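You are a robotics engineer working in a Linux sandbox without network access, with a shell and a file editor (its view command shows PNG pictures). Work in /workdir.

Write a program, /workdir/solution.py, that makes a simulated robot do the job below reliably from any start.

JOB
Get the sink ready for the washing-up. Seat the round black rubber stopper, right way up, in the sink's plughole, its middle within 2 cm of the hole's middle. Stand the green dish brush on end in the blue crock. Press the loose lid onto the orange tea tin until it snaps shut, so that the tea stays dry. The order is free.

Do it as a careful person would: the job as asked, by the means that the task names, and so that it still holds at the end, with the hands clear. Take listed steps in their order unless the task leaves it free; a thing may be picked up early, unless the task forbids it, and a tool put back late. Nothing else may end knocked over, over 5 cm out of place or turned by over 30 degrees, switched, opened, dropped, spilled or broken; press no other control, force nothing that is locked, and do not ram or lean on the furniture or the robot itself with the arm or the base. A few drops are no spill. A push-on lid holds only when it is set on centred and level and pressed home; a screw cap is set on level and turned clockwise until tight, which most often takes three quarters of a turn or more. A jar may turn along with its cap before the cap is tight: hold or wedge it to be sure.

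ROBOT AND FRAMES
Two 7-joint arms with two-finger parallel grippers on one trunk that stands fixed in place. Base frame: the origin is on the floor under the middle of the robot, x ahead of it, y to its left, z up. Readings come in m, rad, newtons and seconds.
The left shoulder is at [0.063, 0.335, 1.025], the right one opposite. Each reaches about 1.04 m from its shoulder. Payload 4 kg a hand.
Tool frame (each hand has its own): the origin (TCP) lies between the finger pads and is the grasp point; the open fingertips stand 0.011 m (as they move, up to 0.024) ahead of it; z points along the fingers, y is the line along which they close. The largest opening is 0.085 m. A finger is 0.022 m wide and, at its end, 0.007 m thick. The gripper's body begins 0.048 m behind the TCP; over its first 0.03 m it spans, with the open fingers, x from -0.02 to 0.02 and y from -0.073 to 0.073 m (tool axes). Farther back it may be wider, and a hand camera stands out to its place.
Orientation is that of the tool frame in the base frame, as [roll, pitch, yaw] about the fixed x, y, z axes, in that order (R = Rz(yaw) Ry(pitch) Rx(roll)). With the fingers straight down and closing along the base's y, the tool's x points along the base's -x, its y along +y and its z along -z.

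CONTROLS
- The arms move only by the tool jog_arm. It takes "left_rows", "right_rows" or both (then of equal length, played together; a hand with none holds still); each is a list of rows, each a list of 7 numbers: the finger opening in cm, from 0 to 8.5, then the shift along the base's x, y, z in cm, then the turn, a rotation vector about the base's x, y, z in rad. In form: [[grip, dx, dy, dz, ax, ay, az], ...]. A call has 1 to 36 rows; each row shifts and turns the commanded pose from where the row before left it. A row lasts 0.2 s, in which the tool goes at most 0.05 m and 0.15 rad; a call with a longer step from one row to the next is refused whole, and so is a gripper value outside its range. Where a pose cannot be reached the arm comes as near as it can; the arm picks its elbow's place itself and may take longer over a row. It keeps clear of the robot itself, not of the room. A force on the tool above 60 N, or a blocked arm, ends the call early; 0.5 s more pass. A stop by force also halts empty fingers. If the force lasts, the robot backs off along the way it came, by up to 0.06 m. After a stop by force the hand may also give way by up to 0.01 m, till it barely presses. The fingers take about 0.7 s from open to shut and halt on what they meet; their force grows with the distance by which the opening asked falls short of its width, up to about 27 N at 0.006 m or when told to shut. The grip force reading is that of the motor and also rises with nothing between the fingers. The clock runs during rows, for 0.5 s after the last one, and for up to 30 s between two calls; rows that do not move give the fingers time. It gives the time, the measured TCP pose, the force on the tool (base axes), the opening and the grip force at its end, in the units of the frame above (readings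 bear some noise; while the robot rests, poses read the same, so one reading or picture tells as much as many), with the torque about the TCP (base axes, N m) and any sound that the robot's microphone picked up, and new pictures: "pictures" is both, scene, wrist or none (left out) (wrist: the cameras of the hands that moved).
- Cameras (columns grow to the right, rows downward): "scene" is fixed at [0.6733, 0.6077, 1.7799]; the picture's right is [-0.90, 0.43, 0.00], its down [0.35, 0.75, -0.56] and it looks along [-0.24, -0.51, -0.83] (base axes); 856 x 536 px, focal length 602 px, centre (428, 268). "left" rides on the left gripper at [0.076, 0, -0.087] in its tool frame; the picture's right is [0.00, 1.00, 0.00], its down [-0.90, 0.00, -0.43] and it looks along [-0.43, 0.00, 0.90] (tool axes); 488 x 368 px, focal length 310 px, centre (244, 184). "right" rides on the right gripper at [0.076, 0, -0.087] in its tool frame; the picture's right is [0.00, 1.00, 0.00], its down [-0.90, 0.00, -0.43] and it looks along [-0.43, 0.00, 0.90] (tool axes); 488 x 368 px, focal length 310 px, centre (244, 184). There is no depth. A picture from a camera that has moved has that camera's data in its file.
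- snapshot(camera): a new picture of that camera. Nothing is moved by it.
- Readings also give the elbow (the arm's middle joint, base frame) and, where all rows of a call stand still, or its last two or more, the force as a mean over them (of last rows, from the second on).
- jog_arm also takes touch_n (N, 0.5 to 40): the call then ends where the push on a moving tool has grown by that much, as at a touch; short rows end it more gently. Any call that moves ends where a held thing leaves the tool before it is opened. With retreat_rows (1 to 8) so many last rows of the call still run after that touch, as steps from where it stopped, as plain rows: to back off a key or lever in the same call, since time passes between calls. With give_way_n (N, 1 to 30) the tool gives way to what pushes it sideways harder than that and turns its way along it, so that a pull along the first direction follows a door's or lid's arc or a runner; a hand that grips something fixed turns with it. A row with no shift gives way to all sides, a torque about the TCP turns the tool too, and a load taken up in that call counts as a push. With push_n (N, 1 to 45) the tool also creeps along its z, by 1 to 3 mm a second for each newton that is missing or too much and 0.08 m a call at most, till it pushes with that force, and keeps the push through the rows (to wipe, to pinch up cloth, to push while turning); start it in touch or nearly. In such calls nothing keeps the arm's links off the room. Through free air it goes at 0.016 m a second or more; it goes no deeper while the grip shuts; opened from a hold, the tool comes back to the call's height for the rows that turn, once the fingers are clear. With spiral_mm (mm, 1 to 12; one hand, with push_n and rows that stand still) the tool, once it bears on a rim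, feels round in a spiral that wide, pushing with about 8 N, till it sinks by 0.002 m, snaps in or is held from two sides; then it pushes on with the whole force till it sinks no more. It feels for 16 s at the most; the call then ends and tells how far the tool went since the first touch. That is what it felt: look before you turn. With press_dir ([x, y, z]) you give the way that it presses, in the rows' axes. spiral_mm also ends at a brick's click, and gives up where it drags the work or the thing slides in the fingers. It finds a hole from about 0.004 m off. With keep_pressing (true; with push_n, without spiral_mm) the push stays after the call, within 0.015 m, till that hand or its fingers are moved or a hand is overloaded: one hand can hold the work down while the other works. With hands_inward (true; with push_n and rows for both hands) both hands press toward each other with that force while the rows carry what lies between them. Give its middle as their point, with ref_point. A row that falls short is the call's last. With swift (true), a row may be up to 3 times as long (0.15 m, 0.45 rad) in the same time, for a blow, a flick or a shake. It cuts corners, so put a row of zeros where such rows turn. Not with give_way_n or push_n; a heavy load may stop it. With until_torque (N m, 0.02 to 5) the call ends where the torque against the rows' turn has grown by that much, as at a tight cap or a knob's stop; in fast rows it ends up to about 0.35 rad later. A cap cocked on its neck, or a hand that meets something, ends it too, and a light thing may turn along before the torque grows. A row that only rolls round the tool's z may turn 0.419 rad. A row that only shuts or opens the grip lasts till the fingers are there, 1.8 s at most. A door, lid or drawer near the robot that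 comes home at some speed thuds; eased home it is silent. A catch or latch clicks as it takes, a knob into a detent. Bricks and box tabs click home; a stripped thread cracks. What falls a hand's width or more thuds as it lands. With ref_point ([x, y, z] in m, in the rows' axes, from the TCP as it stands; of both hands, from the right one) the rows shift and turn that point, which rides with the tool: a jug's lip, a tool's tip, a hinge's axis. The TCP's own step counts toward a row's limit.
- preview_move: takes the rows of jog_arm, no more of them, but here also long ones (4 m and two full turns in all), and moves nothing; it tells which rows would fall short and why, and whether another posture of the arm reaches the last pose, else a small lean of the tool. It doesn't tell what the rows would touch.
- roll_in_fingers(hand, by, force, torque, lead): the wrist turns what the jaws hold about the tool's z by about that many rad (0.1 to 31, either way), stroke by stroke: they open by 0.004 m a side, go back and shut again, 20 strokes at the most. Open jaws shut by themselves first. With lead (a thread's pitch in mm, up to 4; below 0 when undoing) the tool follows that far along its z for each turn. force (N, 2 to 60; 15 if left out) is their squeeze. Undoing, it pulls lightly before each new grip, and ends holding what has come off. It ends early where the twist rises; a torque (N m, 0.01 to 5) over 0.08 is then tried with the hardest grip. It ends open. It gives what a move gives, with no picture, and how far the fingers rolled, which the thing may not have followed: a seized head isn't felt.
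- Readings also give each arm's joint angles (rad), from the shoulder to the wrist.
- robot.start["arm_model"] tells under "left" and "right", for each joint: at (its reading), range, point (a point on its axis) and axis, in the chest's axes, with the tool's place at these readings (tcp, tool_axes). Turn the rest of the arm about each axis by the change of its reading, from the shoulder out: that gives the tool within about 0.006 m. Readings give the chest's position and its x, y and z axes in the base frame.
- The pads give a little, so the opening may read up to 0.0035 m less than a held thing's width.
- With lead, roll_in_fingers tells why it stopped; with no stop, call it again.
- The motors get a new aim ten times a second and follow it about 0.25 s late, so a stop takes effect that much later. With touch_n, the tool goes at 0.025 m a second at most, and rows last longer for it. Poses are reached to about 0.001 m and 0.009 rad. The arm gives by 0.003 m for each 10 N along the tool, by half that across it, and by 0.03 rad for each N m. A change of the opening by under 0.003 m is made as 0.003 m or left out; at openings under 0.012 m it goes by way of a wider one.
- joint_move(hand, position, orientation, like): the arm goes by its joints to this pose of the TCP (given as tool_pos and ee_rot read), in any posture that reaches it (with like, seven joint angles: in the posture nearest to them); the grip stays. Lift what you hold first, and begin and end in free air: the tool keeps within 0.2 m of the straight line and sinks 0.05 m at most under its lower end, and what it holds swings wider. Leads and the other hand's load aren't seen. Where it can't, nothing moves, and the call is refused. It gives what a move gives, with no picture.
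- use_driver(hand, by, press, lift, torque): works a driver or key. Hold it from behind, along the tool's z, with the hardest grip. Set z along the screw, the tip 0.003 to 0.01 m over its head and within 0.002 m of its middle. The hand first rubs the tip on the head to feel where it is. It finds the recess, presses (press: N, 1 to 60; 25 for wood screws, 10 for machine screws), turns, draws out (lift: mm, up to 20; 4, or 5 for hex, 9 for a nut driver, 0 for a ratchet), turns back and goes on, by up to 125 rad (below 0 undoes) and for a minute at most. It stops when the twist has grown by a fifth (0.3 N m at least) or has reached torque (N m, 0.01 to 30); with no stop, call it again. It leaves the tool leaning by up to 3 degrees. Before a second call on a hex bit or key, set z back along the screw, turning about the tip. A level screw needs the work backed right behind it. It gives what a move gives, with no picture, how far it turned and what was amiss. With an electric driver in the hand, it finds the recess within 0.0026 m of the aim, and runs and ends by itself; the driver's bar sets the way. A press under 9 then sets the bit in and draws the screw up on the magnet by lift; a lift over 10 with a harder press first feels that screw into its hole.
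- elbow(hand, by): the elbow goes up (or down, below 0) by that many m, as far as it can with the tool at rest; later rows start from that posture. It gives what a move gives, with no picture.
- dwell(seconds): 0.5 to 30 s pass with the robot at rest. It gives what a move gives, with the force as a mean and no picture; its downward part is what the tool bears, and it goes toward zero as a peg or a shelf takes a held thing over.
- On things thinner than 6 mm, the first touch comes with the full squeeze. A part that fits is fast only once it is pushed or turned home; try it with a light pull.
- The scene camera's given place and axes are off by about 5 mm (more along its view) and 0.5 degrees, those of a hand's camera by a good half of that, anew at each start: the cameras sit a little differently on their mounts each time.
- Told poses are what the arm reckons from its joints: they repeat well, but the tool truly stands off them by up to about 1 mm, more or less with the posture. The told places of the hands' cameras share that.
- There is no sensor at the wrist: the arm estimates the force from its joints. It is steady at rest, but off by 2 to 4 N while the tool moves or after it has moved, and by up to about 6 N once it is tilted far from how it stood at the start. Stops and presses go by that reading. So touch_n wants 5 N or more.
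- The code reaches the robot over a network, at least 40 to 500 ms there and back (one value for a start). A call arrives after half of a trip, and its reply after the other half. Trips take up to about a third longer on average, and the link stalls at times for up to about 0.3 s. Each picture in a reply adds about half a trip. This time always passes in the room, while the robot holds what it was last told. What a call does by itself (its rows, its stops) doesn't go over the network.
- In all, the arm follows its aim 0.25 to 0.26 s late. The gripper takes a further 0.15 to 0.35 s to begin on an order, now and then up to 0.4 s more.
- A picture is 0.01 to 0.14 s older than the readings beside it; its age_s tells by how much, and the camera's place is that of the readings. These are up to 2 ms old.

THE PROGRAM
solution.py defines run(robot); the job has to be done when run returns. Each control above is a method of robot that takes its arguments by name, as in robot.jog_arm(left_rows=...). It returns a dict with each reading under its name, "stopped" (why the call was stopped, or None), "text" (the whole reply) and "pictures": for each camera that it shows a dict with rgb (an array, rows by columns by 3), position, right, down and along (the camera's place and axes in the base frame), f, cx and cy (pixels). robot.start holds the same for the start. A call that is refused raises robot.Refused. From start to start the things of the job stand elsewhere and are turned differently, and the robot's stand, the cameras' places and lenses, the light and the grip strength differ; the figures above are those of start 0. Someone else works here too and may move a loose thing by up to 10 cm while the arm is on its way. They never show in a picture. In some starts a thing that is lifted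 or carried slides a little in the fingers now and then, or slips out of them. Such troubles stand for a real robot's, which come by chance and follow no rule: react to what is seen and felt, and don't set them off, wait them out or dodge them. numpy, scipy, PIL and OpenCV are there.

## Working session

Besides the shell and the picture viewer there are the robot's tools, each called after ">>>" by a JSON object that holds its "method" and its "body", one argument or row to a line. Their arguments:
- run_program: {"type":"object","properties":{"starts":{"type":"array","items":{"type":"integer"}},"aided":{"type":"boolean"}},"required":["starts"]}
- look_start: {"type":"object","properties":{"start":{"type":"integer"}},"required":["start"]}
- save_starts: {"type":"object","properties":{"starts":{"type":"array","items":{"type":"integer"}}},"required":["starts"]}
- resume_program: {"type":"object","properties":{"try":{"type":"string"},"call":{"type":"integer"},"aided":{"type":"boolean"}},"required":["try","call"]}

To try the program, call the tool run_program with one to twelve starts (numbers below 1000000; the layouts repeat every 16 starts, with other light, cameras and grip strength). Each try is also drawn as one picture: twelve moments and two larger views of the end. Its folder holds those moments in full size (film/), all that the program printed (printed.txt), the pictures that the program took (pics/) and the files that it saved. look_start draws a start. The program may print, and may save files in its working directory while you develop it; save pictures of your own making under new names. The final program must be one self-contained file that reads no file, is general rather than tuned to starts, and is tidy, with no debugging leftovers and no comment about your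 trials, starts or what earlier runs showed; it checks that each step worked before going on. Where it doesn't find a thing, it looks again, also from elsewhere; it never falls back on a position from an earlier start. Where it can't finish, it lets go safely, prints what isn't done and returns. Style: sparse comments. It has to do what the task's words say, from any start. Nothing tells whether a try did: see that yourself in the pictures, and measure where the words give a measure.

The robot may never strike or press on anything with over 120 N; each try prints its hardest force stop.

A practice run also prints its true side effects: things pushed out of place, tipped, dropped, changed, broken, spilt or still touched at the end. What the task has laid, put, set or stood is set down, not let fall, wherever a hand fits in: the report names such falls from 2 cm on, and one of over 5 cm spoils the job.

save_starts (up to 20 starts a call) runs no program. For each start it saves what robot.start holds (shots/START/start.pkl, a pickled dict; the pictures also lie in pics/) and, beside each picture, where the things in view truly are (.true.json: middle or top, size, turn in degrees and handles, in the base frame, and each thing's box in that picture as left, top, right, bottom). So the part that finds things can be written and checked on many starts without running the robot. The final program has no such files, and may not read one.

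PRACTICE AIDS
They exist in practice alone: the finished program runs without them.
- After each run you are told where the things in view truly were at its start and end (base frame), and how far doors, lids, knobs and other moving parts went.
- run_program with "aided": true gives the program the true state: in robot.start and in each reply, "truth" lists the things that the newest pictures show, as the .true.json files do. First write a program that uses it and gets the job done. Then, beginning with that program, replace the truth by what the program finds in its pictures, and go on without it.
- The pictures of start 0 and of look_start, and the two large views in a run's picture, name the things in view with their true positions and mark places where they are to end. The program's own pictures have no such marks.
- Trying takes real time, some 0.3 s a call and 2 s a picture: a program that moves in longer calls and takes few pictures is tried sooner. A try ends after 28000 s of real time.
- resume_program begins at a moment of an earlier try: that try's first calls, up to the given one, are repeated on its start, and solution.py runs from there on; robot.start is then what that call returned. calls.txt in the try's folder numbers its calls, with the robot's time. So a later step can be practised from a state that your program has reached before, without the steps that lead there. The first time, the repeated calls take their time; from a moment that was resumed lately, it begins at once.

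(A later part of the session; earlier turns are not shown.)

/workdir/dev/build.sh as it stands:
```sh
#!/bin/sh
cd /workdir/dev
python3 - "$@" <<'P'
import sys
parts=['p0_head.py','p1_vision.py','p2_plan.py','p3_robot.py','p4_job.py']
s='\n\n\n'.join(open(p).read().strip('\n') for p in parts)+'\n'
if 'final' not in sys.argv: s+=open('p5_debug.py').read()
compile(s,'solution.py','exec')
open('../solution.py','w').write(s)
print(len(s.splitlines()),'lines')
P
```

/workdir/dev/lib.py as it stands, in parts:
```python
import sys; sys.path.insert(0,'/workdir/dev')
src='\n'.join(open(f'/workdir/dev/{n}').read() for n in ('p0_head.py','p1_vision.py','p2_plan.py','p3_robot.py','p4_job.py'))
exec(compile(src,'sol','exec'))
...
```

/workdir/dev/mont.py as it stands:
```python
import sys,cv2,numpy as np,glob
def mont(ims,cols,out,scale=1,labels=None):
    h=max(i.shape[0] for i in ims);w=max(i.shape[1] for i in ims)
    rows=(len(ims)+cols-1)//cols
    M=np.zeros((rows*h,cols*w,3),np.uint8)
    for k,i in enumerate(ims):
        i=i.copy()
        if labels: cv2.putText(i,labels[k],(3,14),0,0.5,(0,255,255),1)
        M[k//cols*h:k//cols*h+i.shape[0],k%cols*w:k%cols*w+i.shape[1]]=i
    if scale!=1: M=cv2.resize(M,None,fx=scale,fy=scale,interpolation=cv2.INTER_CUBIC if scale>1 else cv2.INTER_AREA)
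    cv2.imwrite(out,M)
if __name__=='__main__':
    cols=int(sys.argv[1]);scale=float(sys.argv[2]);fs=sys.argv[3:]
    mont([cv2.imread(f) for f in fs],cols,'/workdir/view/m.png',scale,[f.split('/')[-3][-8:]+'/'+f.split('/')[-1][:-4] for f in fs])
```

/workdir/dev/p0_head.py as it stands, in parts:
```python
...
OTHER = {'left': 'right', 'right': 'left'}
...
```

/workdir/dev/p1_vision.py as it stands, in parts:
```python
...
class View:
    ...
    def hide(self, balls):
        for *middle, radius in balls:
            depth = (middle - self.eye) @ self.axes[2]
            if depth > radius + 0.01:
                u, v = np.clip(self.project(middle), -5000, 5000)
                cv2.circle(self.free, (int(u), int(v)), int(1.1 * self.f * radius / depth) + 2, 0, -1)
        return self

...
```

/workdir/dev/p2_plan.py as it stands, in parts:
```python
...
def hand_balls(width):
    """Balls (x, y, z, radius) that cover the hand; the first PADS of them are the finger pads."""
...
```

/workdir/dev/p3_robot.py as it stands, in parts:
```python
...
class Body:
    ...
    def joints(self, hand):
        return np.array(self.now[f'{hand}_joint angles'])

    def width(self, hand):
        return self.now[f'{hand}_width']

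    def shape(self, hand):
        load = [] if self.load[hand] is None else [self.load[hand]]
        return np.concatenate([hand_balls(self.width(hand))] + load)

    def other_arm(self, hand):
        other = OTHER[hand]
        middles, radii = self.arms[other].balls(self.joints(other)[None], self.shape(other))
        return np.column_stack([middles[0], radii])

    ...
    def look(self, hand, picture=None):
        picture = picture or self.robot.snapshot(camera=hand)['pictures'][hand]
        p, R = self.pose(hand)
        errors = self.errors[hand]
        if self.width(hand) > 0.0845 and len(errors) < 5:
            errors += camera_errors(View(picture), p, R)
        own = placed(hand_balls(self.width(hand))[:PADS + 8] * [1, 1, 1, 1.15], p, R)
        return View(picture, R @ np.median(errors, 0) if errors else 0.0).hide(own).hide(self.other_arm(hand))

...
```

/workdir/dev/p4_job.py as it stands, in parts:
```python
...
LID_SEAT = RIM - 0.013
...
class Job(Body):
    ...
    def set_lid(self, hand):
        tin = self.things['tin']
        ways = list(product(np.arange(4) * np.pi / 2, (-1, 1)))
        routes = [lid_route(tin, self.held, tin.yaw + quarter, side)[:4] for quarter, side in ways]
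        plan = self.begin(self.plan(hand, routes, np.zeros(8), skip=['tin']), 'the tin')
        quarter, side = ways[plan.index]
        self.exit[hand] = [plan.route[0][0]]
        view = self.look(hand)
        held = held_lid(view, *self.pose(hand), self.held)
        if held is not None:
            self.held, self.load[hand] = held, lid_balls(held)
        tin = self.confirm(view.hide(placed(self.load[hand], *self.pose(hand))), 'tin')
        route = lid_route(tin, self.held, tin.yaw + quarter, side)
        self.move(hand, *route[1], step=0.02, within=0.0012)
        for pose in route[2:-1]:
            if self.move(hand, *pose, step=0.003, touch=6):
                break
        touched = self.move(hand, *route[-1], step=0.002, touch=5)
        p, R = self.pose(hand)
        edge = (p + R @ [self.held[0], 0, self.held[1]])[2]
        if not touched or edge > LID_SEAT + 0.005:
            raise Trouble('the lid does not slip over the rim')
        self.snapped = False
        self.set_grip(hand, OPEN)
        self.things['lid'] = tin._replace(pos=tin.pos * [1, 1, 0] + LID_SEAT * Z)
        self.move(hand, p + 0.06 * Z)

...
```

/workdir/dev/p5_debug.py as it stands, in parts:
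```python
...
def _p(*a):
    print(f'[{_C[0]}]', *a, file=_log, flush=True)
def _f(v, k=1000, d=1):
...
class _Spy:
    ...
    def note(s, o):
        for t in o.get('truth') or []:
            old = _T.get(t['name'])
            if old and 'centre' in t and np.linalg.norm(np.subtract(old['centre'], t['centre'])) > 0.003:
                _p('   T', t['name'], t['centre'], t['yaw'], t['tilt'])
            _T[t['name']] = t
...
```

```bash
cd /workdir; cut -c1-200 runs/008_start1/log.txt
```

```text
[0]   match plughole 0.611 0.48 [0.688, -0.138] ([49.0, 199.0], '')
[0]   match plughole 0.611 0.76 [0.64, -0.338] ([1.0, -1.0], '')
[0]   match crock 0.832 0.93 [0.621, 0.007] ([2.0, -3.5], '')
[0]   match tin 0.832 0.57 [0.655, -0.201] ([36.0, -614.8], np.float64(-10.7))
[0]   match tin 0.832 0.71 [0.619, 0.411] ([-0.5, -3.3], np.float64(0.9))
[0]   match lid 0.832 0.88 [0.485, 0.37] ([4.9, -0.3], np.float64(-0.8))
[0]   match brush 0.832 1.0 [0.698, 0.178] ([-4.2, -1.8], np.float64(0.1))
[3] begin ('a place to look from', 'left', np.float64(0.4), [0.57, 0.411, 1.17], [0.28, 0.0, -0.96], '') 0.0s
[4]   match tin 0.832 0.92 [0.619, 0.416] ([0.0, 1.5], np.float64(0.2))
[4] survey (True, 14.1) 4.1s
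[6] begin ('a place to look from', 'right', np.float64(0.36), [0.48, -0.307, 1.032], [-0.0, 0.28, -0.96], '') 0.0s
[7]   match stopper 0.611 0.9 [0.42, -0.221] ([0.3, -1.4], '')
[8] begin ('a resting place', 'left', np.float64(0.5), [0.3, 0.5, 1.25], [0.0, 0.0, -1.0], '') 0.0s
[8] plan ('right', 36, 155, np.float64(0.71)) 0.3s
[11] begin ('the stopper', 'right', np.float64(0.71), [0.48, -0.318, 1.072], [0.0, 0.0, -1.0], '') 0.0s
[13]    T wire basket [0.418, -0.293, 0.428] -85.0 0
[13]    T wire basket [0.418, -0.293, 0.394] -85.0 0
[13]    T wire basket [0.418, -0.293, 0.36] -85.0 0
[14]    T wire basket [0.418, -0.297, 0.478] -85.0 0
[14]    T wire basket [0.418, -0.293, 0.428] -85.0 0
[14]    T wire basket [0.418, -0.293, 0.394] -85.0 0
[14]    T wire basket [0.418, -0.293, 0.36] -85.0 0
[14]    T wire basket [0.418, -0.293, 0.326] -85.0 0
[14]    T wire basket [0.418, -0.293, 0.292] -85.0 0
[15]    T wire basket [0.418, -0.297, 0.478] -85.0 0
[15]    T wire basket [0.418, -0.293, 0.428] -85.0 0
[15]    T wire basket [0.418, -0.293, 0.394] -85.0 0
[15]    T wire basket [0.418, -0.293, 0.36] -85.0 0
[15]    T wire basket [0.418, -0.293, 0.326] -85.0 0
[15]    T wire basket [0.418, -0.293, 0.292] -85.0 0
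[15]   match stopper 0.611 0.83 [0.42, -0.22] ([0.4, 0.1], '')
[16]    T wire basket [0.418, -0.297, 0.478] -85.0 0
[16]    T wire basket [0.418, -0.293, 0.428] -85.0 0
[16]    T wire basket [0.418, -0.293, 0.394] -85.0 0
[16]    T wire basket [0.418, -0.293, 0.36] -85.0 0
[16]    T wire basket [0.418, -0.293, 0.326] -85.0 0
[16]    T wire basket [0.418, -0.293, 0.292] -85.0 0
[17]    T wire basket [0.418, -0.297, 0.478] -85.0 0
[17]    T wire basket [0.418, -0.293, 0.428] -85.0 0
[17]    T wire basket [0.418, -0.293, 0.394] -85.0 0
[17]    T wire basket [0.418, -0.293, 0.36] -85.0 0
[17]    T wire basket [0.418, -0.293, 0.326] -85.0 0
[17]    T wire basket [0.418, -0.293, 0.292] -85.0 0
[18]    T wire basket [0.418, -0.297, 0.478] -85.0 0
[18]    T wire basket [0.418, -0.293, 0.428] -85.0 0
[18]    T wire basket [0.418, -0.293, 0.394] -85.0 0
[18]    T wire basket [0.418, -0.293, 0.36] -85.0 0
[18]    T wire basket [0.418, -0.293, 0.326] -85.0 0
[18]    T wire basket [0.418, -0.293, 0.292] -85.0 0
[19]    T wire basket [0.418, -0.297, 0.478] -85.0 0
[19]    T wire basket [0.418, -0.293, 0.428] -85.0 0
[19]    T wire basket [0.418, -0.293, 0.394] -85.0 0
[19]    T wire basket [0.418, -0.293, 0.36] -85.0 0
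[19]    T wire basket [0.418, -0.293, 0.326] -85.0 0
[19]    T wire basket [0.418, -0.293, 0.292] -85.0 0
[19] set_grip ('right', 0, 0.0156, [0.4194, -0.2204, 0.6457]) 0.0s
[20]    T rubber sink stopper [0.42, -0.22, 0.651] -90.0 0
[20]    T wire basket [0.418, -0.297, 0.478] -85.0 0
[20]    T wire basket [0.418, -0.293, 0.428] -85.0 0
[20]    T wire basket [0.418, -0.293, 0.394] -85.0 0
[20]    T wire basket [0.418, -0.293, 0.36] -85.0 0
[20]    T wire basket [0.418, -0.293, 0.326] -85.0 0
[20]    T wire basket [0.418, -0.293, 0.292] -85.0 0
[20] picked stopper [0.0, 0.0, 34.0]
[20] plan ('right', 33, 11, np.float64(1.58)) 0.1s
[21]    T rubber sink stopper [0.52, -0.338, 0.652] -90.0 0
[21]    T wire basket [0.418, -0.297, 0.478] -85.0 0
[21]    T wire basket [0.418, -0.293, 0.428] -85.0 0
[21]    T wire basket [0.418, -0.293, 0.394] -85.0 0
[21]    T wire basket [0.418, -0.293, 0.36] -85.0 0
[21]    T wire basket [0.418, -0.293, 0.326] -85.0 0
[21]    T wire basket [0.418, -0.293, 0.292] -85.0 0
[22]    T wire basket [0.418, -0.297, 0.478] -85.0 0
[22]    T wire basket [0.418, -0.293, 0.428] -85.0 0
[22]    T wire basket [0.418, -0.293, 0.394] -85.0 0
[22]    T wire basket [0.418, -0.293, 0.36] -85.0 0
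[22]    T wire basket [0.418, -0.293, 0.326] -85.0 0
[22]    T wire basket [0.418, -0.293, 0.292] -85.0 0
[23]    T wire basket [0.418, -0.297, 0.478] -85.0 0
[23]    T wire basket [0.418, -0.293, 0.428] -85.0 0
[23]    T wire basket [0.418, -0.293, 0.394] -85.0 0
[23]    T wire basket [0.418, -0.293, 0.36] -85.0 0
[23]    T wire basket [0.418, -0.293, 0.326] -85.0 0
[23]    T wire basket [0.418, -0.293, 0.292] -85.0 0
[24]    T rubber sink stopper [0.64, -0.338, 0.653] 165.0 0
[24]    T wire basket [0.418, -0.297, 0.478] -85.0 0
[24]    T wire basket [0.418, -0.293, 0.428] -85.0 0
[24]    T wire basket [0.418, -0.293, 0.394] -85.0 0
[24]    T wire basket [0.418, -0.293, 0.36] -85.0 0
[24]    T wire basket [0.418, -0.293, 0.326] -85.0 0
[25]    T rubber sink stopper [0.64, -0.338, 0.628] 165.0 0
[25]    T wire basket [0.418, -0.297, 0.478] -85.0 0
[25]    T wire basket [0.418, -0.293, 0.428] -85.0 0
[25]    T wire basket [0.418, -0.293, 0.394] -85.0 0
[25]    T wire basket [0.418, -0.293, 0.36] -85.0 0
[25]    T wire basket [0.418, -0.293, 0.326] -85.0 0
[25]    T wire basket [0.418, -0.293, 0.292] -85.0 0
[25]    stop jog_arm stopped in row 2 (right hand): the force on the tool changed by as muc None [0.6406, -0.3378, 0.6469] [-0.7, 0.3, -0.2]
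[26]    T wire basket [0.418, -0.297, 0.478] -85.0 0
[26]    T wire basket [0.418, -0.293, 0.428] -85.0 0
[26]    T wire basket [0.418, -0.293, 0.394] -85.0 0
[26]    T wire basket [0.418, -0.293, 0.36] -85.0 0
[26]    T wire basket [0.418, -0.293, 0.326] -85.0 0
[26]    T wire basket [0.418, -0.293, 0.292] -85.0 0
[27]    T wire basket [0.418, -0.297, 0.478] -85.0 0
[27]    T wire basket [0.418, -0.293, 0.428] -85.0 0
[27]    T wire basket [0.418, -0.293, 0.394] -85.0 0
[27]    T wire basket [0.418, -0.293, 0.36] -85.0 0
[28]    T wire basket [0.418, -0.297, 0.478] -85.0 0
[28]    T wire basket [0.418, -0.293, 0.428] -85.0 0
[28]    T wire basket [0.418, -0.293, 0.394] -85.0 0
[28]    T wire basket [0.418, -0.293, 0.36] -85.0 0
[28]   match stopper 0.611 0.92 [0.641, -0.338] ([1.2, 0.1], '')
[28] seat_stopper (True, 63.8) 1.1s
[29]    T wire basket [0.418, -0.297, 0.478] -85.0 0
[29]    T wire basket [0.418, -0.293, 0.428] -85.0 0
[29]    T wire basket [0.418, -0.293, 0.394] -85.0 0
[30]    T wire basket [0.418, -0.297, 0.478] -85.0 0
[30]    T wire basket [0.418, -0.293, 0.428] -85.0 0
[30]    T wire basket [0.418, -0.293, 0.394] -85.0 0
[30]    T wire basket [0.418, -0.293, 0.36] -85.0 0
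[34] begin ('a place to look from', 'left', np.float64(0.23), [0.436, 0.37, 1.073], [0.28, 0.0, -0.96], '') 0.0s
[35]   match lid 0.832 0.94 [0.482, 0.374] ([2.3, 4.4], np.float64(-0.4))
[36] begin ('a resting place', 'right', np.float64(0.52), [0.3, -0.5, 1.25], [0.0, 0.0, -1.0], '') 0.0s
[36] plan ('left', 12, 54, np.float64(0.24)) 0.1s
[38] begin ('the lid', 'left', np.float64(0.24), [0.482, 0.374, 1.092], [0.0, 0.0, -1.0], '') 0.0s
[39]   match lid 0.832 0.93 [0.484, 0.374] ([4.1, 3.9], np.float64(-1.1))
[41]   match lid 0.832 0.85 [0.482, 0.372] ([2.1, 1.7], np.float64(-0.1))
[44] set_grip ('left', 0, 0.0816, [0.4816, 0.3717, 0.846]) 0.0s
[45]    T lid [0.483, 0.37, 0.866] -90.0 0
[45] picked lid [0.0, 14.2, 0.0]
[46]    T lid [0.483, 0.37, 0.896] -90.0 0
[47]    T lid [0.483, 0.372, 1.087] -90.0 0
[47] plan ('left', 8, 53, np.float64(0.07)) 0.1s
[48]    T lid [0.607, 0.463, 1.044] -76.0 0
[48] begin ('the tin', 'left', np.float64(0.07), [0.607, 0.464, 1.049], [0.0, 0.0, -1.0], '') 0.0s
[49] held_lid ([0.0, 14.2, 0.0], [5.4, 11.6, -31.5], [2.5, 0.1, 4.9]) 0.0s
[49]   match tin 0.832 0.87 [0.62, 0.414] ([0.6, -0.0], np.float64(0.1))
[50]    T lid [0.614, 0.41, 0.975] -76.0 10
[51]    T lid [0.615, 0.411, 0.952] -76.0 9
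[52]    T tea tin [0.621, 0.421, 0.888] 104.0 0
[52]    T lid [0.621, 0.42, 0.953] -75.0 9
[53]    T lid [0.621, 0.423, 0.943] -76.0 2
[54]    stop jog_arm stopped in row 5 (left hand): the force on the tool changed by as much None [0.6209, 0.424, 0.9497] [0.7, 0.5, 1.4]
[54] close_tin TROUBLE the lid does not slip over the rim
[56]    T lid [0.621, 0.422, 0.972] -76.0 2
[57]    T lid [0.608, 0.462, 1.041] -76.0 3
[57] plan ('left', 8, 45, np.float64(0.01)) 0.0s
[58]    T lid [0.606, 0.466, 1.039] -76.0 3
[58] begin ('the tin', 'left', np.float64(0.01), [0.606, 0.468, 1.046], [0.01, -0.03, -1.0], '') 0.0s
[59] held_lid ([5.4, 11.6, -31.5], [6.1, 14.2, -11.5], [2.0, -0.7, 8.9]) 0.0s
[59]   match tin 0.832 0.76 [0.622, 0.422] ([0.8, -0.2], np.float64(-0.5))
[60]    T lid [0.617, 0.42, 0.974] -76.0 10
[62]    T lid [0.617, 0.419, 0.955] -76.0 10
[63]    T tea tin [0.623, 0.429, 0.888] 103.0 0
[63]    T lid [0.623, 0.428, 0.955] -76.0 10
[64]    T lid [0.623, 0.43, 0.946] -77.0 2
[65]    T lid [0.624, 0.43, 0.941] -76.0 1
[65]    stop jog_arm stopped in row 6 (left hand): the force on the tool changed by as much None [0.6233, 0.4314, 0.9491] [0.7, 0.4, 2.4]
[68]   match lid 0.9319999999999999 0.87 [0.625, 0.432] ([1.2, 1.9], np.float64(-0.6))
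[69] set_grip ('left', 0, 0.0, [0.6225, 0.432, 1.0091]) 0.0s
[71]    stop jog_arm stopped in row 6 (left hand): the force on the tool changed by as much None [0.6257, 0.4318, 0.9731] [-0.6, -0.1, 0.8]
[72]    stop jog_arm  snap [0.6253, 0.4316, 0.9716] [-6.3, -1.1, 19.5]
[72] close_tin (True, 136.7) 0.4s
[78] begin ('a place to look from', 'left', np.float64(0.37), [0.663, 0.144, 1.077], [0.2, 0.2, -0.96], '') 0.0s
[79]   match brush 0.832 1.0 [0.696, 0.178] ([-6.1, -2.4], np.float64(0.1))
[81] begin ('a resting place', 'left', np.float64(0.59), [0.3, 0.5, 1.25], [0.0, 0.0, -1.0], [0.2, -0.0, 0.1, 0.0, 0.0, -0.0, -0.0]) 0.0s
[81] plan ('left', 78, 106, np.float64(1.23)) 0.1s
[81] plan ('right', 78, 11, np.float64(1.59)) 0.1s
[81] plan ('left', 48, 93, np.float64(1.49)) 0.2s
[81] plan ('left', 48, 86, np.float64(2.14)) 0.2s
[81] plan ('left', 48, 103, np.float64(1.42)) 0.2s
[81] plan ('left', 48, 82, np.float64(2.53)) 0.2s
[83] begin ('the brush', 'left', np.float64(2.72), [0.601, 0.156, 1.092], [0.33, 0.08, -0.94], '') 0.0s
[84] brush_in_place True 0.0s
[87] brush_in_place True 0.0s
[90] set_grip ('left', 0, 0.0244, [0.6163, 0.1591, 0.8612]) 0.0s
[91]    T dish brush [0.702, 0.181, 0.877] 13.0 0
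[91] picked brush [[175.1, 0.0, 73.8], [955.6, 0.0, 294.6]]
[92]    T dish brush [0.702, 0.18, 0.907] 13.0 0
[93]    T dish brush [0.687, 0.177, 1.083] 13.0 0
[93] plan ('left', 48, 102, np.float64(1.46)) 0.2s
[94]    T dish brush [0.646, 0.118, 1.064] 32.0 35
[95]    T dish brush [0.614, 0.033, 1.124] 36.0 66
[96]    T dish brush [0.62, -0.008, 1.14] 88.0 88
[96] begin ('the crock', 'left', np.float64(1.46), [0.621, -0.002, 1.23], [0.0, -0.9, -0.43], '') 0.4s
[99] begin ('a place to look from', 'right', np.float64(1.44), [0.399, -0.027, 1.193], [0.81, 0.2, -0.56], '') 0.0s
[100]   match crock 0.832 0.82 [0.621, 0.009] ([2.0, -1.6], '')
[100] plan ('left', 3, 3, np.float64(1.26)) 0.0s
[102]    T dish brush [0.62, -0.006, 0.952] 86.0 88
[102]    stop jog_arm stopped in row 8 (left hand): the force on the tool changed by as much None [0.6209, 0.0002, 1.0422] [1.0, 0.3, 1.3]
[103]    T dish brush [0.623, 0.042, 0.941] -92.0 114
[106] stand_brush (True, 213.9) 2.4s
```

View /workdir/runs/008_start1/film.png

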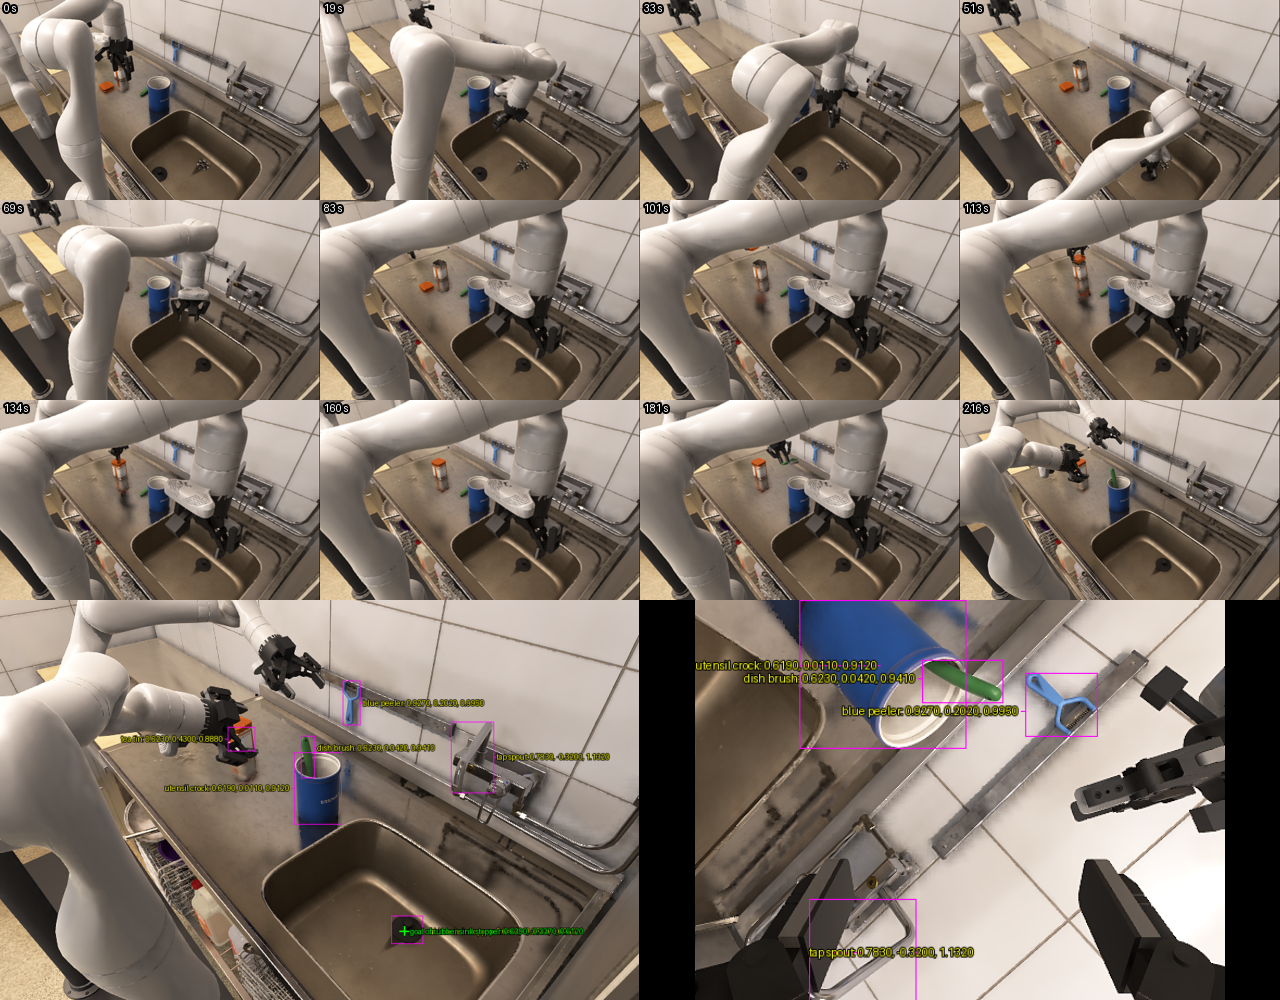

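```bash
cd /workdir; sed -i "s/            if old and 'centre' in t and/            if old and t['name'] in _N.values() and 'centre' in t and/" dev/p5_debug.py
sed -i "s/    print(f'\[{_C\[0\]}\]', \*a, file=_log, flush=True)/    print(f'[{_C[0]}]', ' '.join(map(str, a)).replace('np.float64', ''), file=_log, flush=True)/" dev/p5_debug.py; dev/build.sh; ls runs/008_start1/pics | grep png | tr '\n' ' '; cd runs/008_start1/pics; python3 ../../../dev/mont.py 3 1 $(ls *.png | tail -12 | sed "s#^#$PWD/#")
```

```text
1211 lines
000_left.png 000_right.png 000_scene.png 006_left.png 010_right.png 021_right.png 038_right.png 047_left.png 052_left.png 055_left.png 065_left.png 077_left.png 088_left.png 102_left.png 108_left.png 111_left.png 127_right.png 
```

View /workdir/view/m.png

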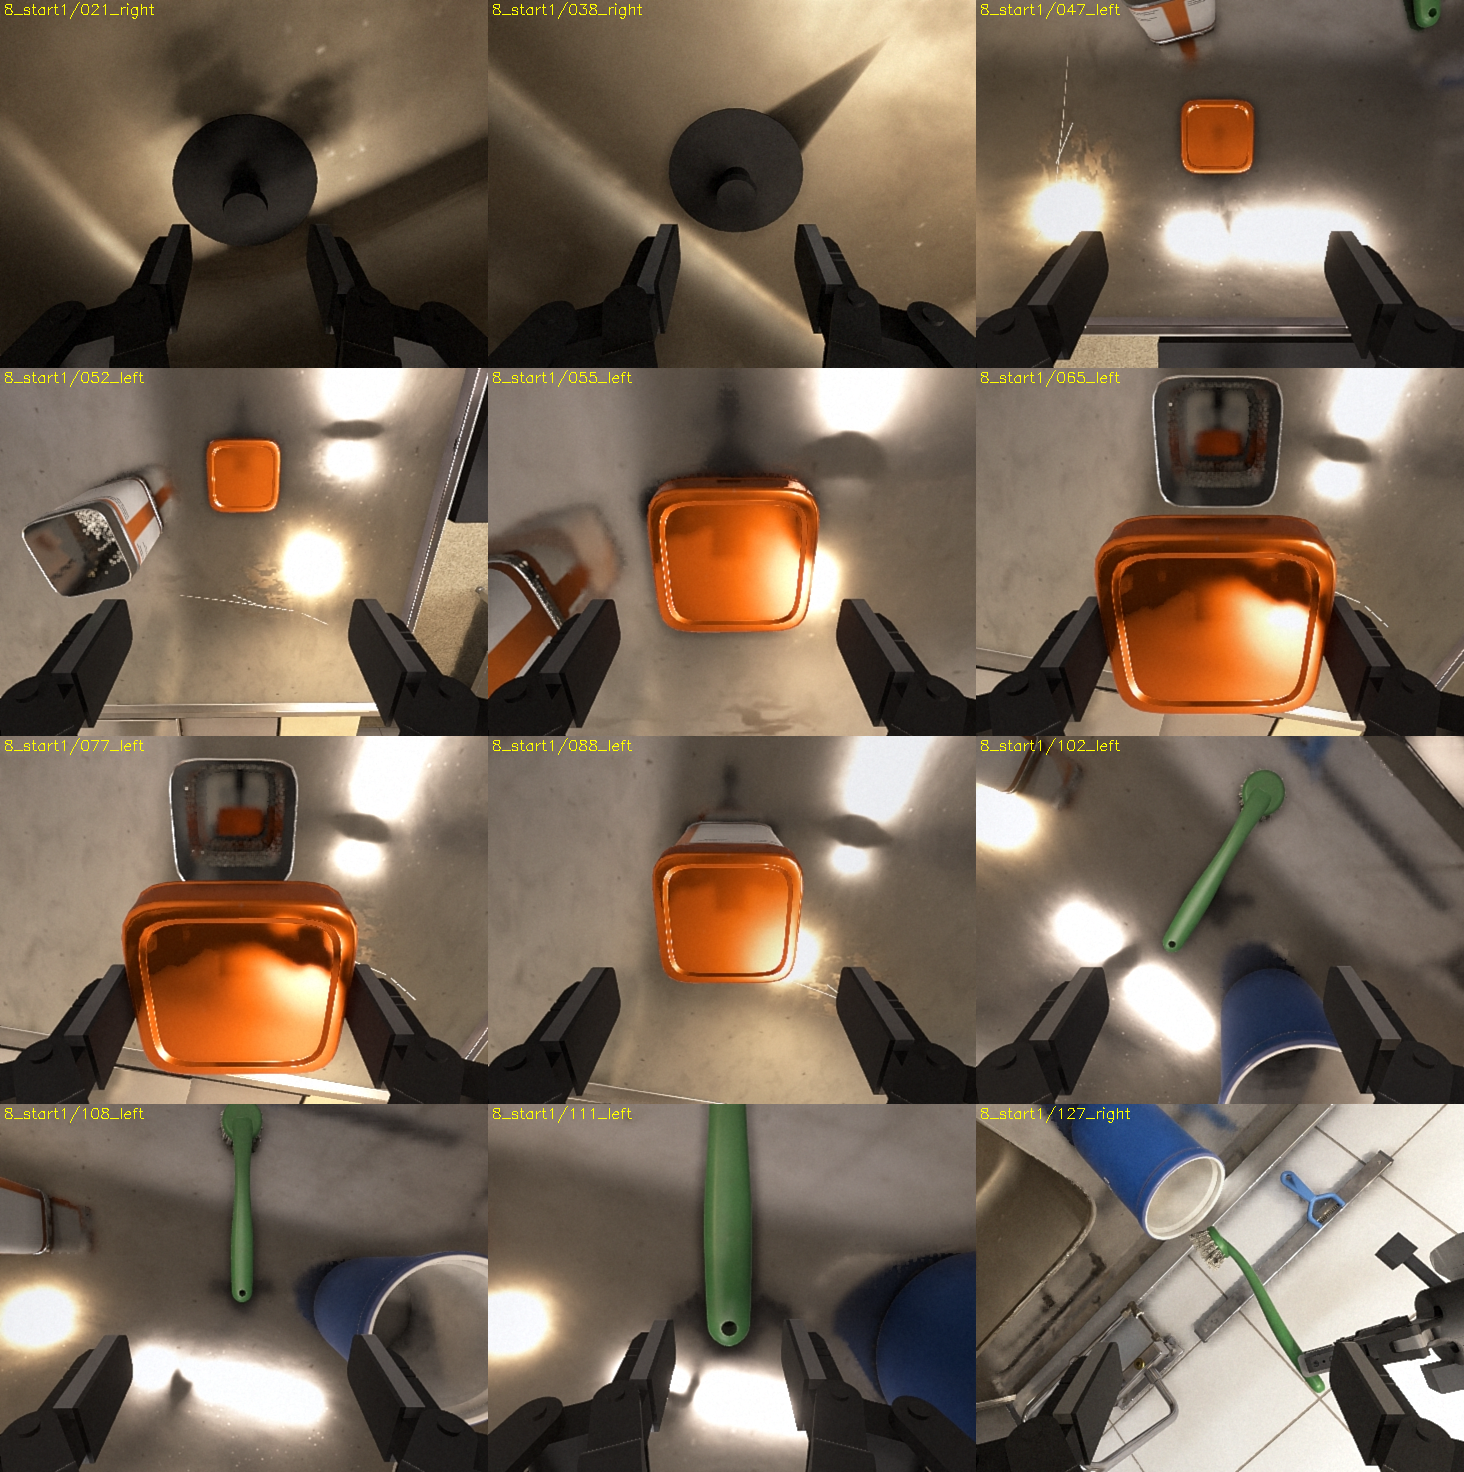

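```bash
cd /workdir; cat > dev/ed.py <<'E'
def sub(f,a,b,n=1):
    f='/workdir/dev/'+{'0':'p0_head','1':'p1_vision','2':'p2_plan','3':'p3_robot','4':'p4_job','5':'p5_debug'}[str(f)]+'.py'
    s=open(f).read(); assert a in s,(f,a); open(f,'w').write(s.replace(a,b,n))
def cut(f,a,b,new):
    f='/workdir/dev/'+{'0':'p0_head','1':'p1_vision','2':'p2_plan','3':'p3_robot','4':'p4_job','5':'p5_debug'}[str(f)]+'.py'
    s=open(f).read(); i=s.index(a); j=s.index(b,i+1) if b else len(s); open(f,'w').write(s[:i]+new+s[j:])
E
cd dev; python3 - <<'E'
from ed import *
sub(3,'''    def other_arm(self, hand):
        other = OTHER[hand]
        middles, radii = self.arms[other].balls(self.joints(other)[None], self.shape(other))''','''    def other_arm(self, hand, loaded=True):
        other = OTHER[hand]
        balls = self.shape(other) if loaded else hand_balls(self.width(other))
        middles, radii = self.arms[other].balls(self.joints(other)[None], balls)''')
sub(3,".hide(own).hide(self.other_arm(hand))",".hide(np.r_[own, self.other_arm(hand, False)])")
sub(4,"edge > LID_SEAT + 0.005","edge > LID_SEAT + 0.007")
E
./build.sh
```

```text
1212 lines
```

>>> {"method": "run_program", "body": {
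  "starts": [32,34,35,36,37,38],
  "aided": true
}}

```text
start 32: the program ran to its end; ended at 324 s after 150 calls; force stops 0; side effects: none; picture: runs/009_start32/film.png
truly, at the start (base frame, m): rubber sink stopper middle [0.47, -0.22, 0.627], turned -90.0 degrees; sink's plughole top [0.689, -0.337, 0.612], turned -90.0 degrees; dish brush middle [0.699, 0.24, 0.851], turned 76.0 degrees; utensil crock middle [0.377, 0.115, 0.912], turned -161.0 degrees; tea tin middle [0.591, 0.207, 0.888], turned 90.0 degrees; lid middle [0.53, 0.37, 0.841], turned -90.0 degrees
truly, at the end (base frame, m): rubber sink stopper middle [0.687, -0.336, 0.628], turned -165.0 degrees; sink's plughole top [0.689, -0.337, 0.612], turned -90.0 degrees; dish brush middle [0.369, 0.086, 0.94], turned -140.0 degrees; utensil crock middle [0.377, 0.115, 0.912], turned -161.0 degrees; tea tin middle [0.591, 0.207, 0.888], turned 90.0 degrees; tap spout middle [0.833, -0.32, 1.132], turned to 0.0 degrees (shut 0.0, open -50.0); lid middle [0.53, 0.372, 0.841], turned -90.0 degrees
truly, parts that move: tap spout turns from 0 (shut) to -50 (open) degrees: 0 at the start, 0 to 0 on the way, 0 at the end; tap lever turns from 0 (shut) to 36 (open) degrees: -0 at the start, -0 to -0 on the way, -0 at the end; tap heat collar turns from 0 (shut) to 40 (open) degrees: 0 at the start, 0 to 0 on the way, 0 at the end
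the stopper has been moved
a finger came down on the lid
a finger came down on the lid
a finger came down on the lid
a finger came down on the lid
a finger came down on the lid
a finger came down on the lid
Not done: lid

start 34: the program ran to its end; ended at 663 s after 320 calls; force stops 6, the hardest at 92 N; side effects: none; picture: runs/009_start34/film.png
truly, at the start (base frame, m): rubber sink stopper middle [0.42, -0.17, 0.627], turned -90.0 degrees; sink's plughole top [0.639, -0.287, 0.612], turned -90.0 degrees; dish brush middle [0.857, 0.199, 0.851], turned -130.0 degrees; utensil crock middle [0.361, 0.287, 0.912], turned -100.0 degrees; tea tin middle [0.616, 0.35, 0.888], turned -74.0 degrees; lid middle [0.48, 0.42, 0.841], turned -90.0 degrees
truly, at the end (base frame, m): rubber sink stopper middle [0.42, -0.17, 0.627], turned -90.0 degrees; sink's plughole top [0.639, -0.287, 0.612], turned -90.0 degrees; dish brush middle [0.857, 0.199, 0.851], turned -130.0 degrees; utensil crock middle [0.361, 0.287, 0.912], turned -100.0 degrees; tea tin middle [0.617, 0.357, 0.888], turned -75.0 degrees
truly, parts that move: tap spout turns from 0 (shut) to -50 (open) degrees: 0 at the start, 0 to 0 on the way, 0 at the end; tap lever turns from 0 (shut) to 36 (open) degrees: -0 at the start, -0 to -0 on the way, -0 at the end; tap heat collar turns from 0 (shut) to 40 (open) degrees: 0 at the start, 0 to 0 on the way, 0 at the end
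not found: brush
not found: brush
stopped in row 12 (right hand): the force on the tool passed its limit at 78 N (the readings are from after the stop); the commanded pose is now the measured one
stopped in row 12 (right hand): the force on the tool passed its limit at 92 N (the readings are from after the stop); the commanded pose is now the measured one
stopped in row 12 (right hand): the force on the tool passed its limit at 82 N (the readings are from after the stop); the commanded pose is now the measured one
stopped in row 12 (right hand): the force on the tool passed its limit at 92 N (the readings are from after the stop); the commanded pose is now the measured one
stopped in row 12 (right hand): the force on the tool passed its limit at 75 N (the readings are from after the stop); the commanded pose is now the measured one
stopped in row 11 (right hand): the force on the tool passed its limit at 60 N (the readings are from after the stop); the commanded pose is now the measured one
Not done: stopper
a finger came down on the lid
not found: brush
not found: brush
not found: brush
not found: brush
not found: brush
not found: brush
Not done: brush

start 35: the program ran to its end; ended at 874 s after 409 calls; force stops 0; side effects: none; picture: runs/009_start35/film.png
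truly, at the start (base frame, m): rubber sink stopper middle [0.42, -0.22, 0.627], turned -90.0 degrees; sink's plughole top [0.639, -0.337, 0.612], turned -90.0 degrees; dish brush middle [0.668, 0.142, 0.851], turned -94.0 degrees; utensil crock middle [0.491, 0.224, 0.912], turned -25.0 degrees; tea tin middle [0.352, 0.295, 0.888], turned 92.0 degrees
truly, at the end (base frame, m): rubber sink stopper middle [0.42, -0.22, 0.627], turned -90.0 degrees; sink's plughole top [0.639, -0.337, 0.612], turned -90.0 degrees; dish brush middle [0.668, 0.142, 0.851], turned -94.0 degrees; utensil crock middle [0.491, 0.224, 0.912], turned -25.0 degrees; tea tin middle [0.346, 0.291, 0.888], turned 92.0 degrees; lid middle [0.346, 0.29, 0.94], turned -178.0 degrees
truly, parts that move: tap spout turns from 0 (shut) to -50 (open) degrees: 0 at the start, 0 to 0 on the way, 0 at the end; tap lever turns from 0 (shut) to 36 (open) degrees: -0 at the start, -0 to -0 on the way, -0 at the end
the lid is not where it was
no free way to the lid
not found: lid
no free way to the lid
the lid is not where it was
not found: lid
Not done: lid
no free way to the brush
no free way to the brush
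no free way to the brush
no free way to the brush
no free way to the brush
no free way to the brush
Not done: brush

start 36: the program ran to its end; ended at 205 s after 108 calls; force stops 0; side effects: none; picture: runs/009_start36/film.png
truly, at the start (base frame, m): rubber sink stopper middle [0.42, -0.27, 0.627], turned -90.0 degrees; sink's plughole top [0.639, -0.387, 0.612], turned -90.0 degrees; dish brush middle [0.805, 0.132, 0.851], turned -136.0 degrees; utensil crock middle [0.513, -0.001, 0.912], turned 73.0 degrees; tea tin middle [0.591, 0.218, 0.888], turned -148.0 degrees; lid middle [0.48, 0.32, 0.841], turned -90.0 degrees
truly, at the end (base frame, m): rubber sink stopper middle [0.632, -0.386, 0.627], turned 166.0 degrees; sink's plughole top [0.639, -0.387, 0.612], turned -90.0 degrees; dish brush middle [0.55, -0.016, 0.947], turned -23.0 degrees; utensil crock middle [0.513, -0.001, 0.912], turned 73.0 degrees; tea tin middle [0.59, 0.224, 0.888], turned -148.0 degrees; lid middle [0.59, 0.224, 0.939], turned -58.0 degrees; blue peeler middle [0.927, 0.152, 0.995], turned -90.0 degrees
truly, parts that move: tap spout turns from 0 (shut) to -50 (open) degrees: 0 at the start, 0 to 0 on the way, 0 at the end; tap lever turns from 0 (shut) to 36 (open) degrees: -0 at the start, -0 to -0 on the way, -0 at the end; tap heat collar turns from 0 (shut) to 40 (open) degrees: 0 at the start, 0 to 0 on the way, 0 at the end
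the stopper has been moved

start 37: the program ran to its end; ended at 207 s after 113 calls; force stops 0; side effects: none; picture: runs/009_start37/film.png
truly, at the start (base frame, m): rubber sink stopper middle [0.42, -0.27, 0.627], turned -90.0 degrees; sink's plughole top [0.639, -0.387, 0.612], turned -90.0 degrees; dish brush middle [0.806, 0.125, 0.851], turned -151.0 degrees; utensil crock middle [0.352, -0.003, 0.912], turned 94.0 degrees; tea tin middle [0.424, 0.148, 0.888], turned 85.0 degrees; lid middle [0.48, 0.32, 0.841], turned -90.0 degrees
truly, at the end (base frame, m): rubber sink stopper middle [0.645, -0.384, 0.627], turned 138.0 degrees; sink's plughole top [0.639, -0.387, 0.612], turned -90.0 degrees; dish brush middle [0.345, -0.03, 0.94], turned -107.0 degrees; utensil crock middle [0.352, -0.003, 0.912], turned 94.0 degrees; tea tin middle [0.42, 0.141, 0.888], turned 84.0 degrees; lid middle [0.42, 0.141, 0.939], turned -95.0 degrees; tap spout middle [0.783, -0.37, 1.132], turned to 0.0 degrees (shut 0.0, open -50.0); tap lever middle [0.828, -0.421, 1.007], turned to -0.0 degrees (shut 0.0, open 36.0)
truly, parts that move: tap spout turns from 0 (shut) to -50 (open) degrees: 0 at the start, 0 to 0 on the way, 0 at the end; tap lever turns from 0 (shut) to 36 (open) degrees: -0 at the start, -0 to -0 on the way, -0 at the end; tap heat collar turns from 0 (shut) to 40 (open) degrees: 0 at the start, 0 to 0 on the way, 0 at the end
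the stopper has been moved
the lid is not where it was

start 38: the program ran to its end; ended at 199 s after 105 calls; force stops 0; side effects: none; picture: runs/009_start38/film.png
truly, at the start (base frame, m): rubber sink stopper middle [0.42, -0.22, 0.627], turned -90.0 degrees; sink's plughole top [0.639, -0.337, 0.612], turned -90.0 degrees; dish brush middle [0.711, 0.132, 0.851], turned -42.0 degrees; utensil crock middle [0.333, 0.201, 0.912], turned 124.0 degrees; tea tin middle [0.621, 0.308, 0.888], turned 161.0 degrees; lid middle [0.48, 0.37, 0.841], turned -90.0 degrees
truly, at the end (base frame, m): rubber sink stopper middle [0.635, -0.337, 0.628], turned 135.0 degrees; sink's plughole top [0.639, -0.337, 0.612], turned -90.0 degrees; dish brush middle [0.352, 0.225, 0.94], turned -117.0 degrees; utensil crock middle [0.333, 0.201, 0.912], turned 124.0 degrees; tea tin middle [0.628, 0.313, 0.888], turned 161.0 degrees; lid middle [0.628, 0.313, 0.939], turned -109.0 degrees
truly, parts that move: tap spout turns from 0 (shut) to -50 (open) degrees: 0 at the start, 0 to 0 on the way, 0 at the end; tap lever turns from 0 (shut) to 36 (open) degrees: -0 at the start, -0 to -0 on the way, -0 at the end; tap heat collar turns from 0 (shut) to 40 (open) degrees: 0 at the start, 0 to 0 on the way, 0 at the end
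```

```bash
cd /workdir; grep -v "match brush" runs/009_start34/log.txt | cut -c1-170 | head -52; echo; grep -c . runs/009_start34/log.txt; grep "match brush" runs/009_start34/log.txt | head -8
```

```text
[0]   match plughole 0.611 0.73 [0.426, -0.182] ([-213.0, 105.0], '')
[0]   match tin 0.832 0.55 [0.35, -0.099] ([-265.8, -448.8], (-38.9))
[0]   match lid 0.832 0.34 [0.588, 0.342] ([108.0, -78.0], (-40.0))
[0]   match crock 0.832 0.64 [0.365, 0.288] ([3.8, 1.3], '')
[0]   match tin 0.832 0.92 [0.614, 0.349] ([-1.5, -1.3], (-0.2))
[0]   match lid 0.832 0.88 [0.483, 0.422] ([3.3, 2.0], (-0.7))
[3] begin ('a place to look from', 'left', (0.39), [0.566, 0.349, 1.17], [0.28, 0.0, -0.96], '') 0.0s
[4]   match crock 0.832 0.57 [0.364, 0.286] ([3.4, -1.4], '')
[4]   match tin 0.832 0.92 [0.616, 0.349] ([-0.1, -0.6], (-0.2))
[5] begin ('a place to look from', 'left', (0.85), [0.332, 0.422, 1.204], [0.25, -0.07, -0.96], '') 0.0s
[7] begin ('a place to look from', 'left', (0.4), [0.226, 0.569, 1.207], [-0.0, 0.28, -0.96], '') 0.0s
[10] begin ('a resting place', 'right', (1.01), [0.36, -0.42, 1.25], [0.0, 0.0, -1.0], [0.2, -0.0, 0.2, 0.0, -0.0, 0.0, 0.0]) 0.0s
[12] begin ('a place to look from', 'left', (0.42), [0.512, 0.232, 1.207], [0.2, -0.2, -0.96], '') 0.0s
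[14] begin ('a place to look from', 'left', (0.13), [0.497, 0.568, 1.207], [0.28, 0.0, -0.96], '') 0.0s
[17] begin ('a place to look from', 'left', (1.02), [0.172, 0.232, 1.207], [0.2, -0.2, -0.96], '') 0.0s
[20] begin ('a place to look from', 'left', (0.42), [0.342, 0.734, 1.207], [0.2, 0.2, -0.96], '') 0.0s
[23] begin ('a place to look from', 'right', (1.77), [0.471, -0.125, 1.191], [0.27, 0.0, -0.96], '') 0.3s
[24] survey TROUBLE not found: brush
[25] begin ('a place to look from', 'left', (0.88), [0.332, 0.422, 1.204], [0.25, -0.07, -0.96], '') 0.0s
[27] begin ('a place to look from', 'left', (0.32), [0.226, 0.569, 1.207], [-0.0, 0.28, -0.96], '') 0.0s
[30] begin ('a resting place', 'right', (0.96), [0.36, -0.42, 1.25], [0.0, 0.0, -1.0], '') 0.3s
[32] begin ('a place to look from', 'left', (0.23), [0.512, 0.232, 1.207], [0.2, -0.2, -0.96], '') 0.0s
[34] begin ('a place to look from', 'left', (0.11), [0.497, 0.568, 1.207], [0.28, 0.0, -0.96], '') 0.0s
[37] begin ('a place to look from', 'left', (0.98), [0.206, 0.247, 1.207], [0.0, -0.28, -0.96], '') 0.0s
[40] begin ('a place to look from', 'left', (0.69), [0.342, 0.734, 1.207], [0.2, 0.2, -0.96], '') 0.0s
[44] begin ('a place to look from', 'right', (1.64), [0.439, -0.113, 1.178], [0.46, -0.07, -0.88], '') 0.3s
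[45] survey TROUBLE not found: brush
[47] begin ('a place to look from', 'right', (0.39), [0.232, -0.068, 1.032], [0.2, -0.2, -0.96], '') 0.0s
[48]   match stopper 0.611 0.98 [0.421, -0.168] ([0.9, 2.4], '')
[48] plan ('right', 36, 3, (3.22)) 0.1s
[51] begin ('the stopper', 'right', (3.22), [0.266, -0.162, 1.072], [0.1, -0.17, -0.98], '') 0.0s
[53]    stop jog_arm stopped in row 12 (right hand): the force on the tool passed its limit None [0.2607, -0.1657, 0.8578] [-1.3, -0.6, 4.7]
[53] seat_stopper TROUBLE stopped in row 12 (right hand): the force on the tool passed its limit at 78 N (the readings are fro
[58] begin ('a place to look from', 'right', (1.06), [0.355, -0.283, 1.076], [0.13, 0.41, -0.9], '') 0.0s
[59]   match stopper 0.611 0.94 [0.418, -0.171] ([-1.8, -0.7], '')
[59] plan ('right', 36, 3, (3.49)) 0.1s
[64] begin ('the stopper', 'right', (3.49), [0.266, -0.162, 1.072], [0.1, -0.17, -0.98], '') 0.3s
[66]    stop jog_arm stopped in row 12 (right hand): the force on the tool passed its limit None [0.2597, -0.1664, 0.8574] [-1.8, -1.9, 4.5]
[66] seat_stopper TROUBLE stopped in row 12 (right hand): the force on the tool passed its limit at 92 N (the readings are fro
[70] begin ('a place to look from', 'right', (1.04), [0.318, -0.069, 1.073], [0.33, -0.33, -0.89], '') 0.0s
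[71]   match stopper 0.611 0.97 [0.421, -0.168] ([1.4, 1.6], '')
[71] plan ('right', 36, 5, (3.29)) 0.1s
[74] begin ('the stopper', 'right', (3.29), [0.266, -0.162, 1.072], [0.1, -0.17, -0.98], [-0.2, 0.0, -0.1, -0.0, -0.0, -0.0, 0.0]) 0.0s
[76]    stop jog_arm stopped in row 12 (right hand): the force on the tool passed its limit None [0.2605, -0.1659, 0.8576] [-2.9, -0.4, 4.1]
[76] seat_stopper TROUBLE stopped in row 12 (right hand): the force on the tool passed its limit at 82 N (the readings are fro
[81] begin ('a place to look from', 'right', (1.21), [0.355, -0.284, 1.076], [0.13, 0.41, -0.9], '') 0.0s
[82]   match stopper 0.611 0.94 [0.418, -0.171] ([-2.1, -0.7], '')
[82] plan ('right', 36, 8, (3.16)) 0.1s
[84] begin ('the stopper', 'right', (3.16), [0.266, -0.162, 1.072], [0.1, -0.17, -0.98], '') 0.0s
[86]    stop jog_arm stopped in row 12 (right hand): the force on the tool passed its limit None [0.2599, -0.1664, 0.8575] [-0.8, -2.1, 3.5]
[86] seat_stopper TROUBLE stopped in row 12 (right hand): the force on the tool passed its limit at 92 N (the readings are fro
[91] begin ('a place to look from', 'right', (1.16), [0.316, -0.137, 1.083], [0.34, 0.06, -0.94], '') 0.0s

162
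```

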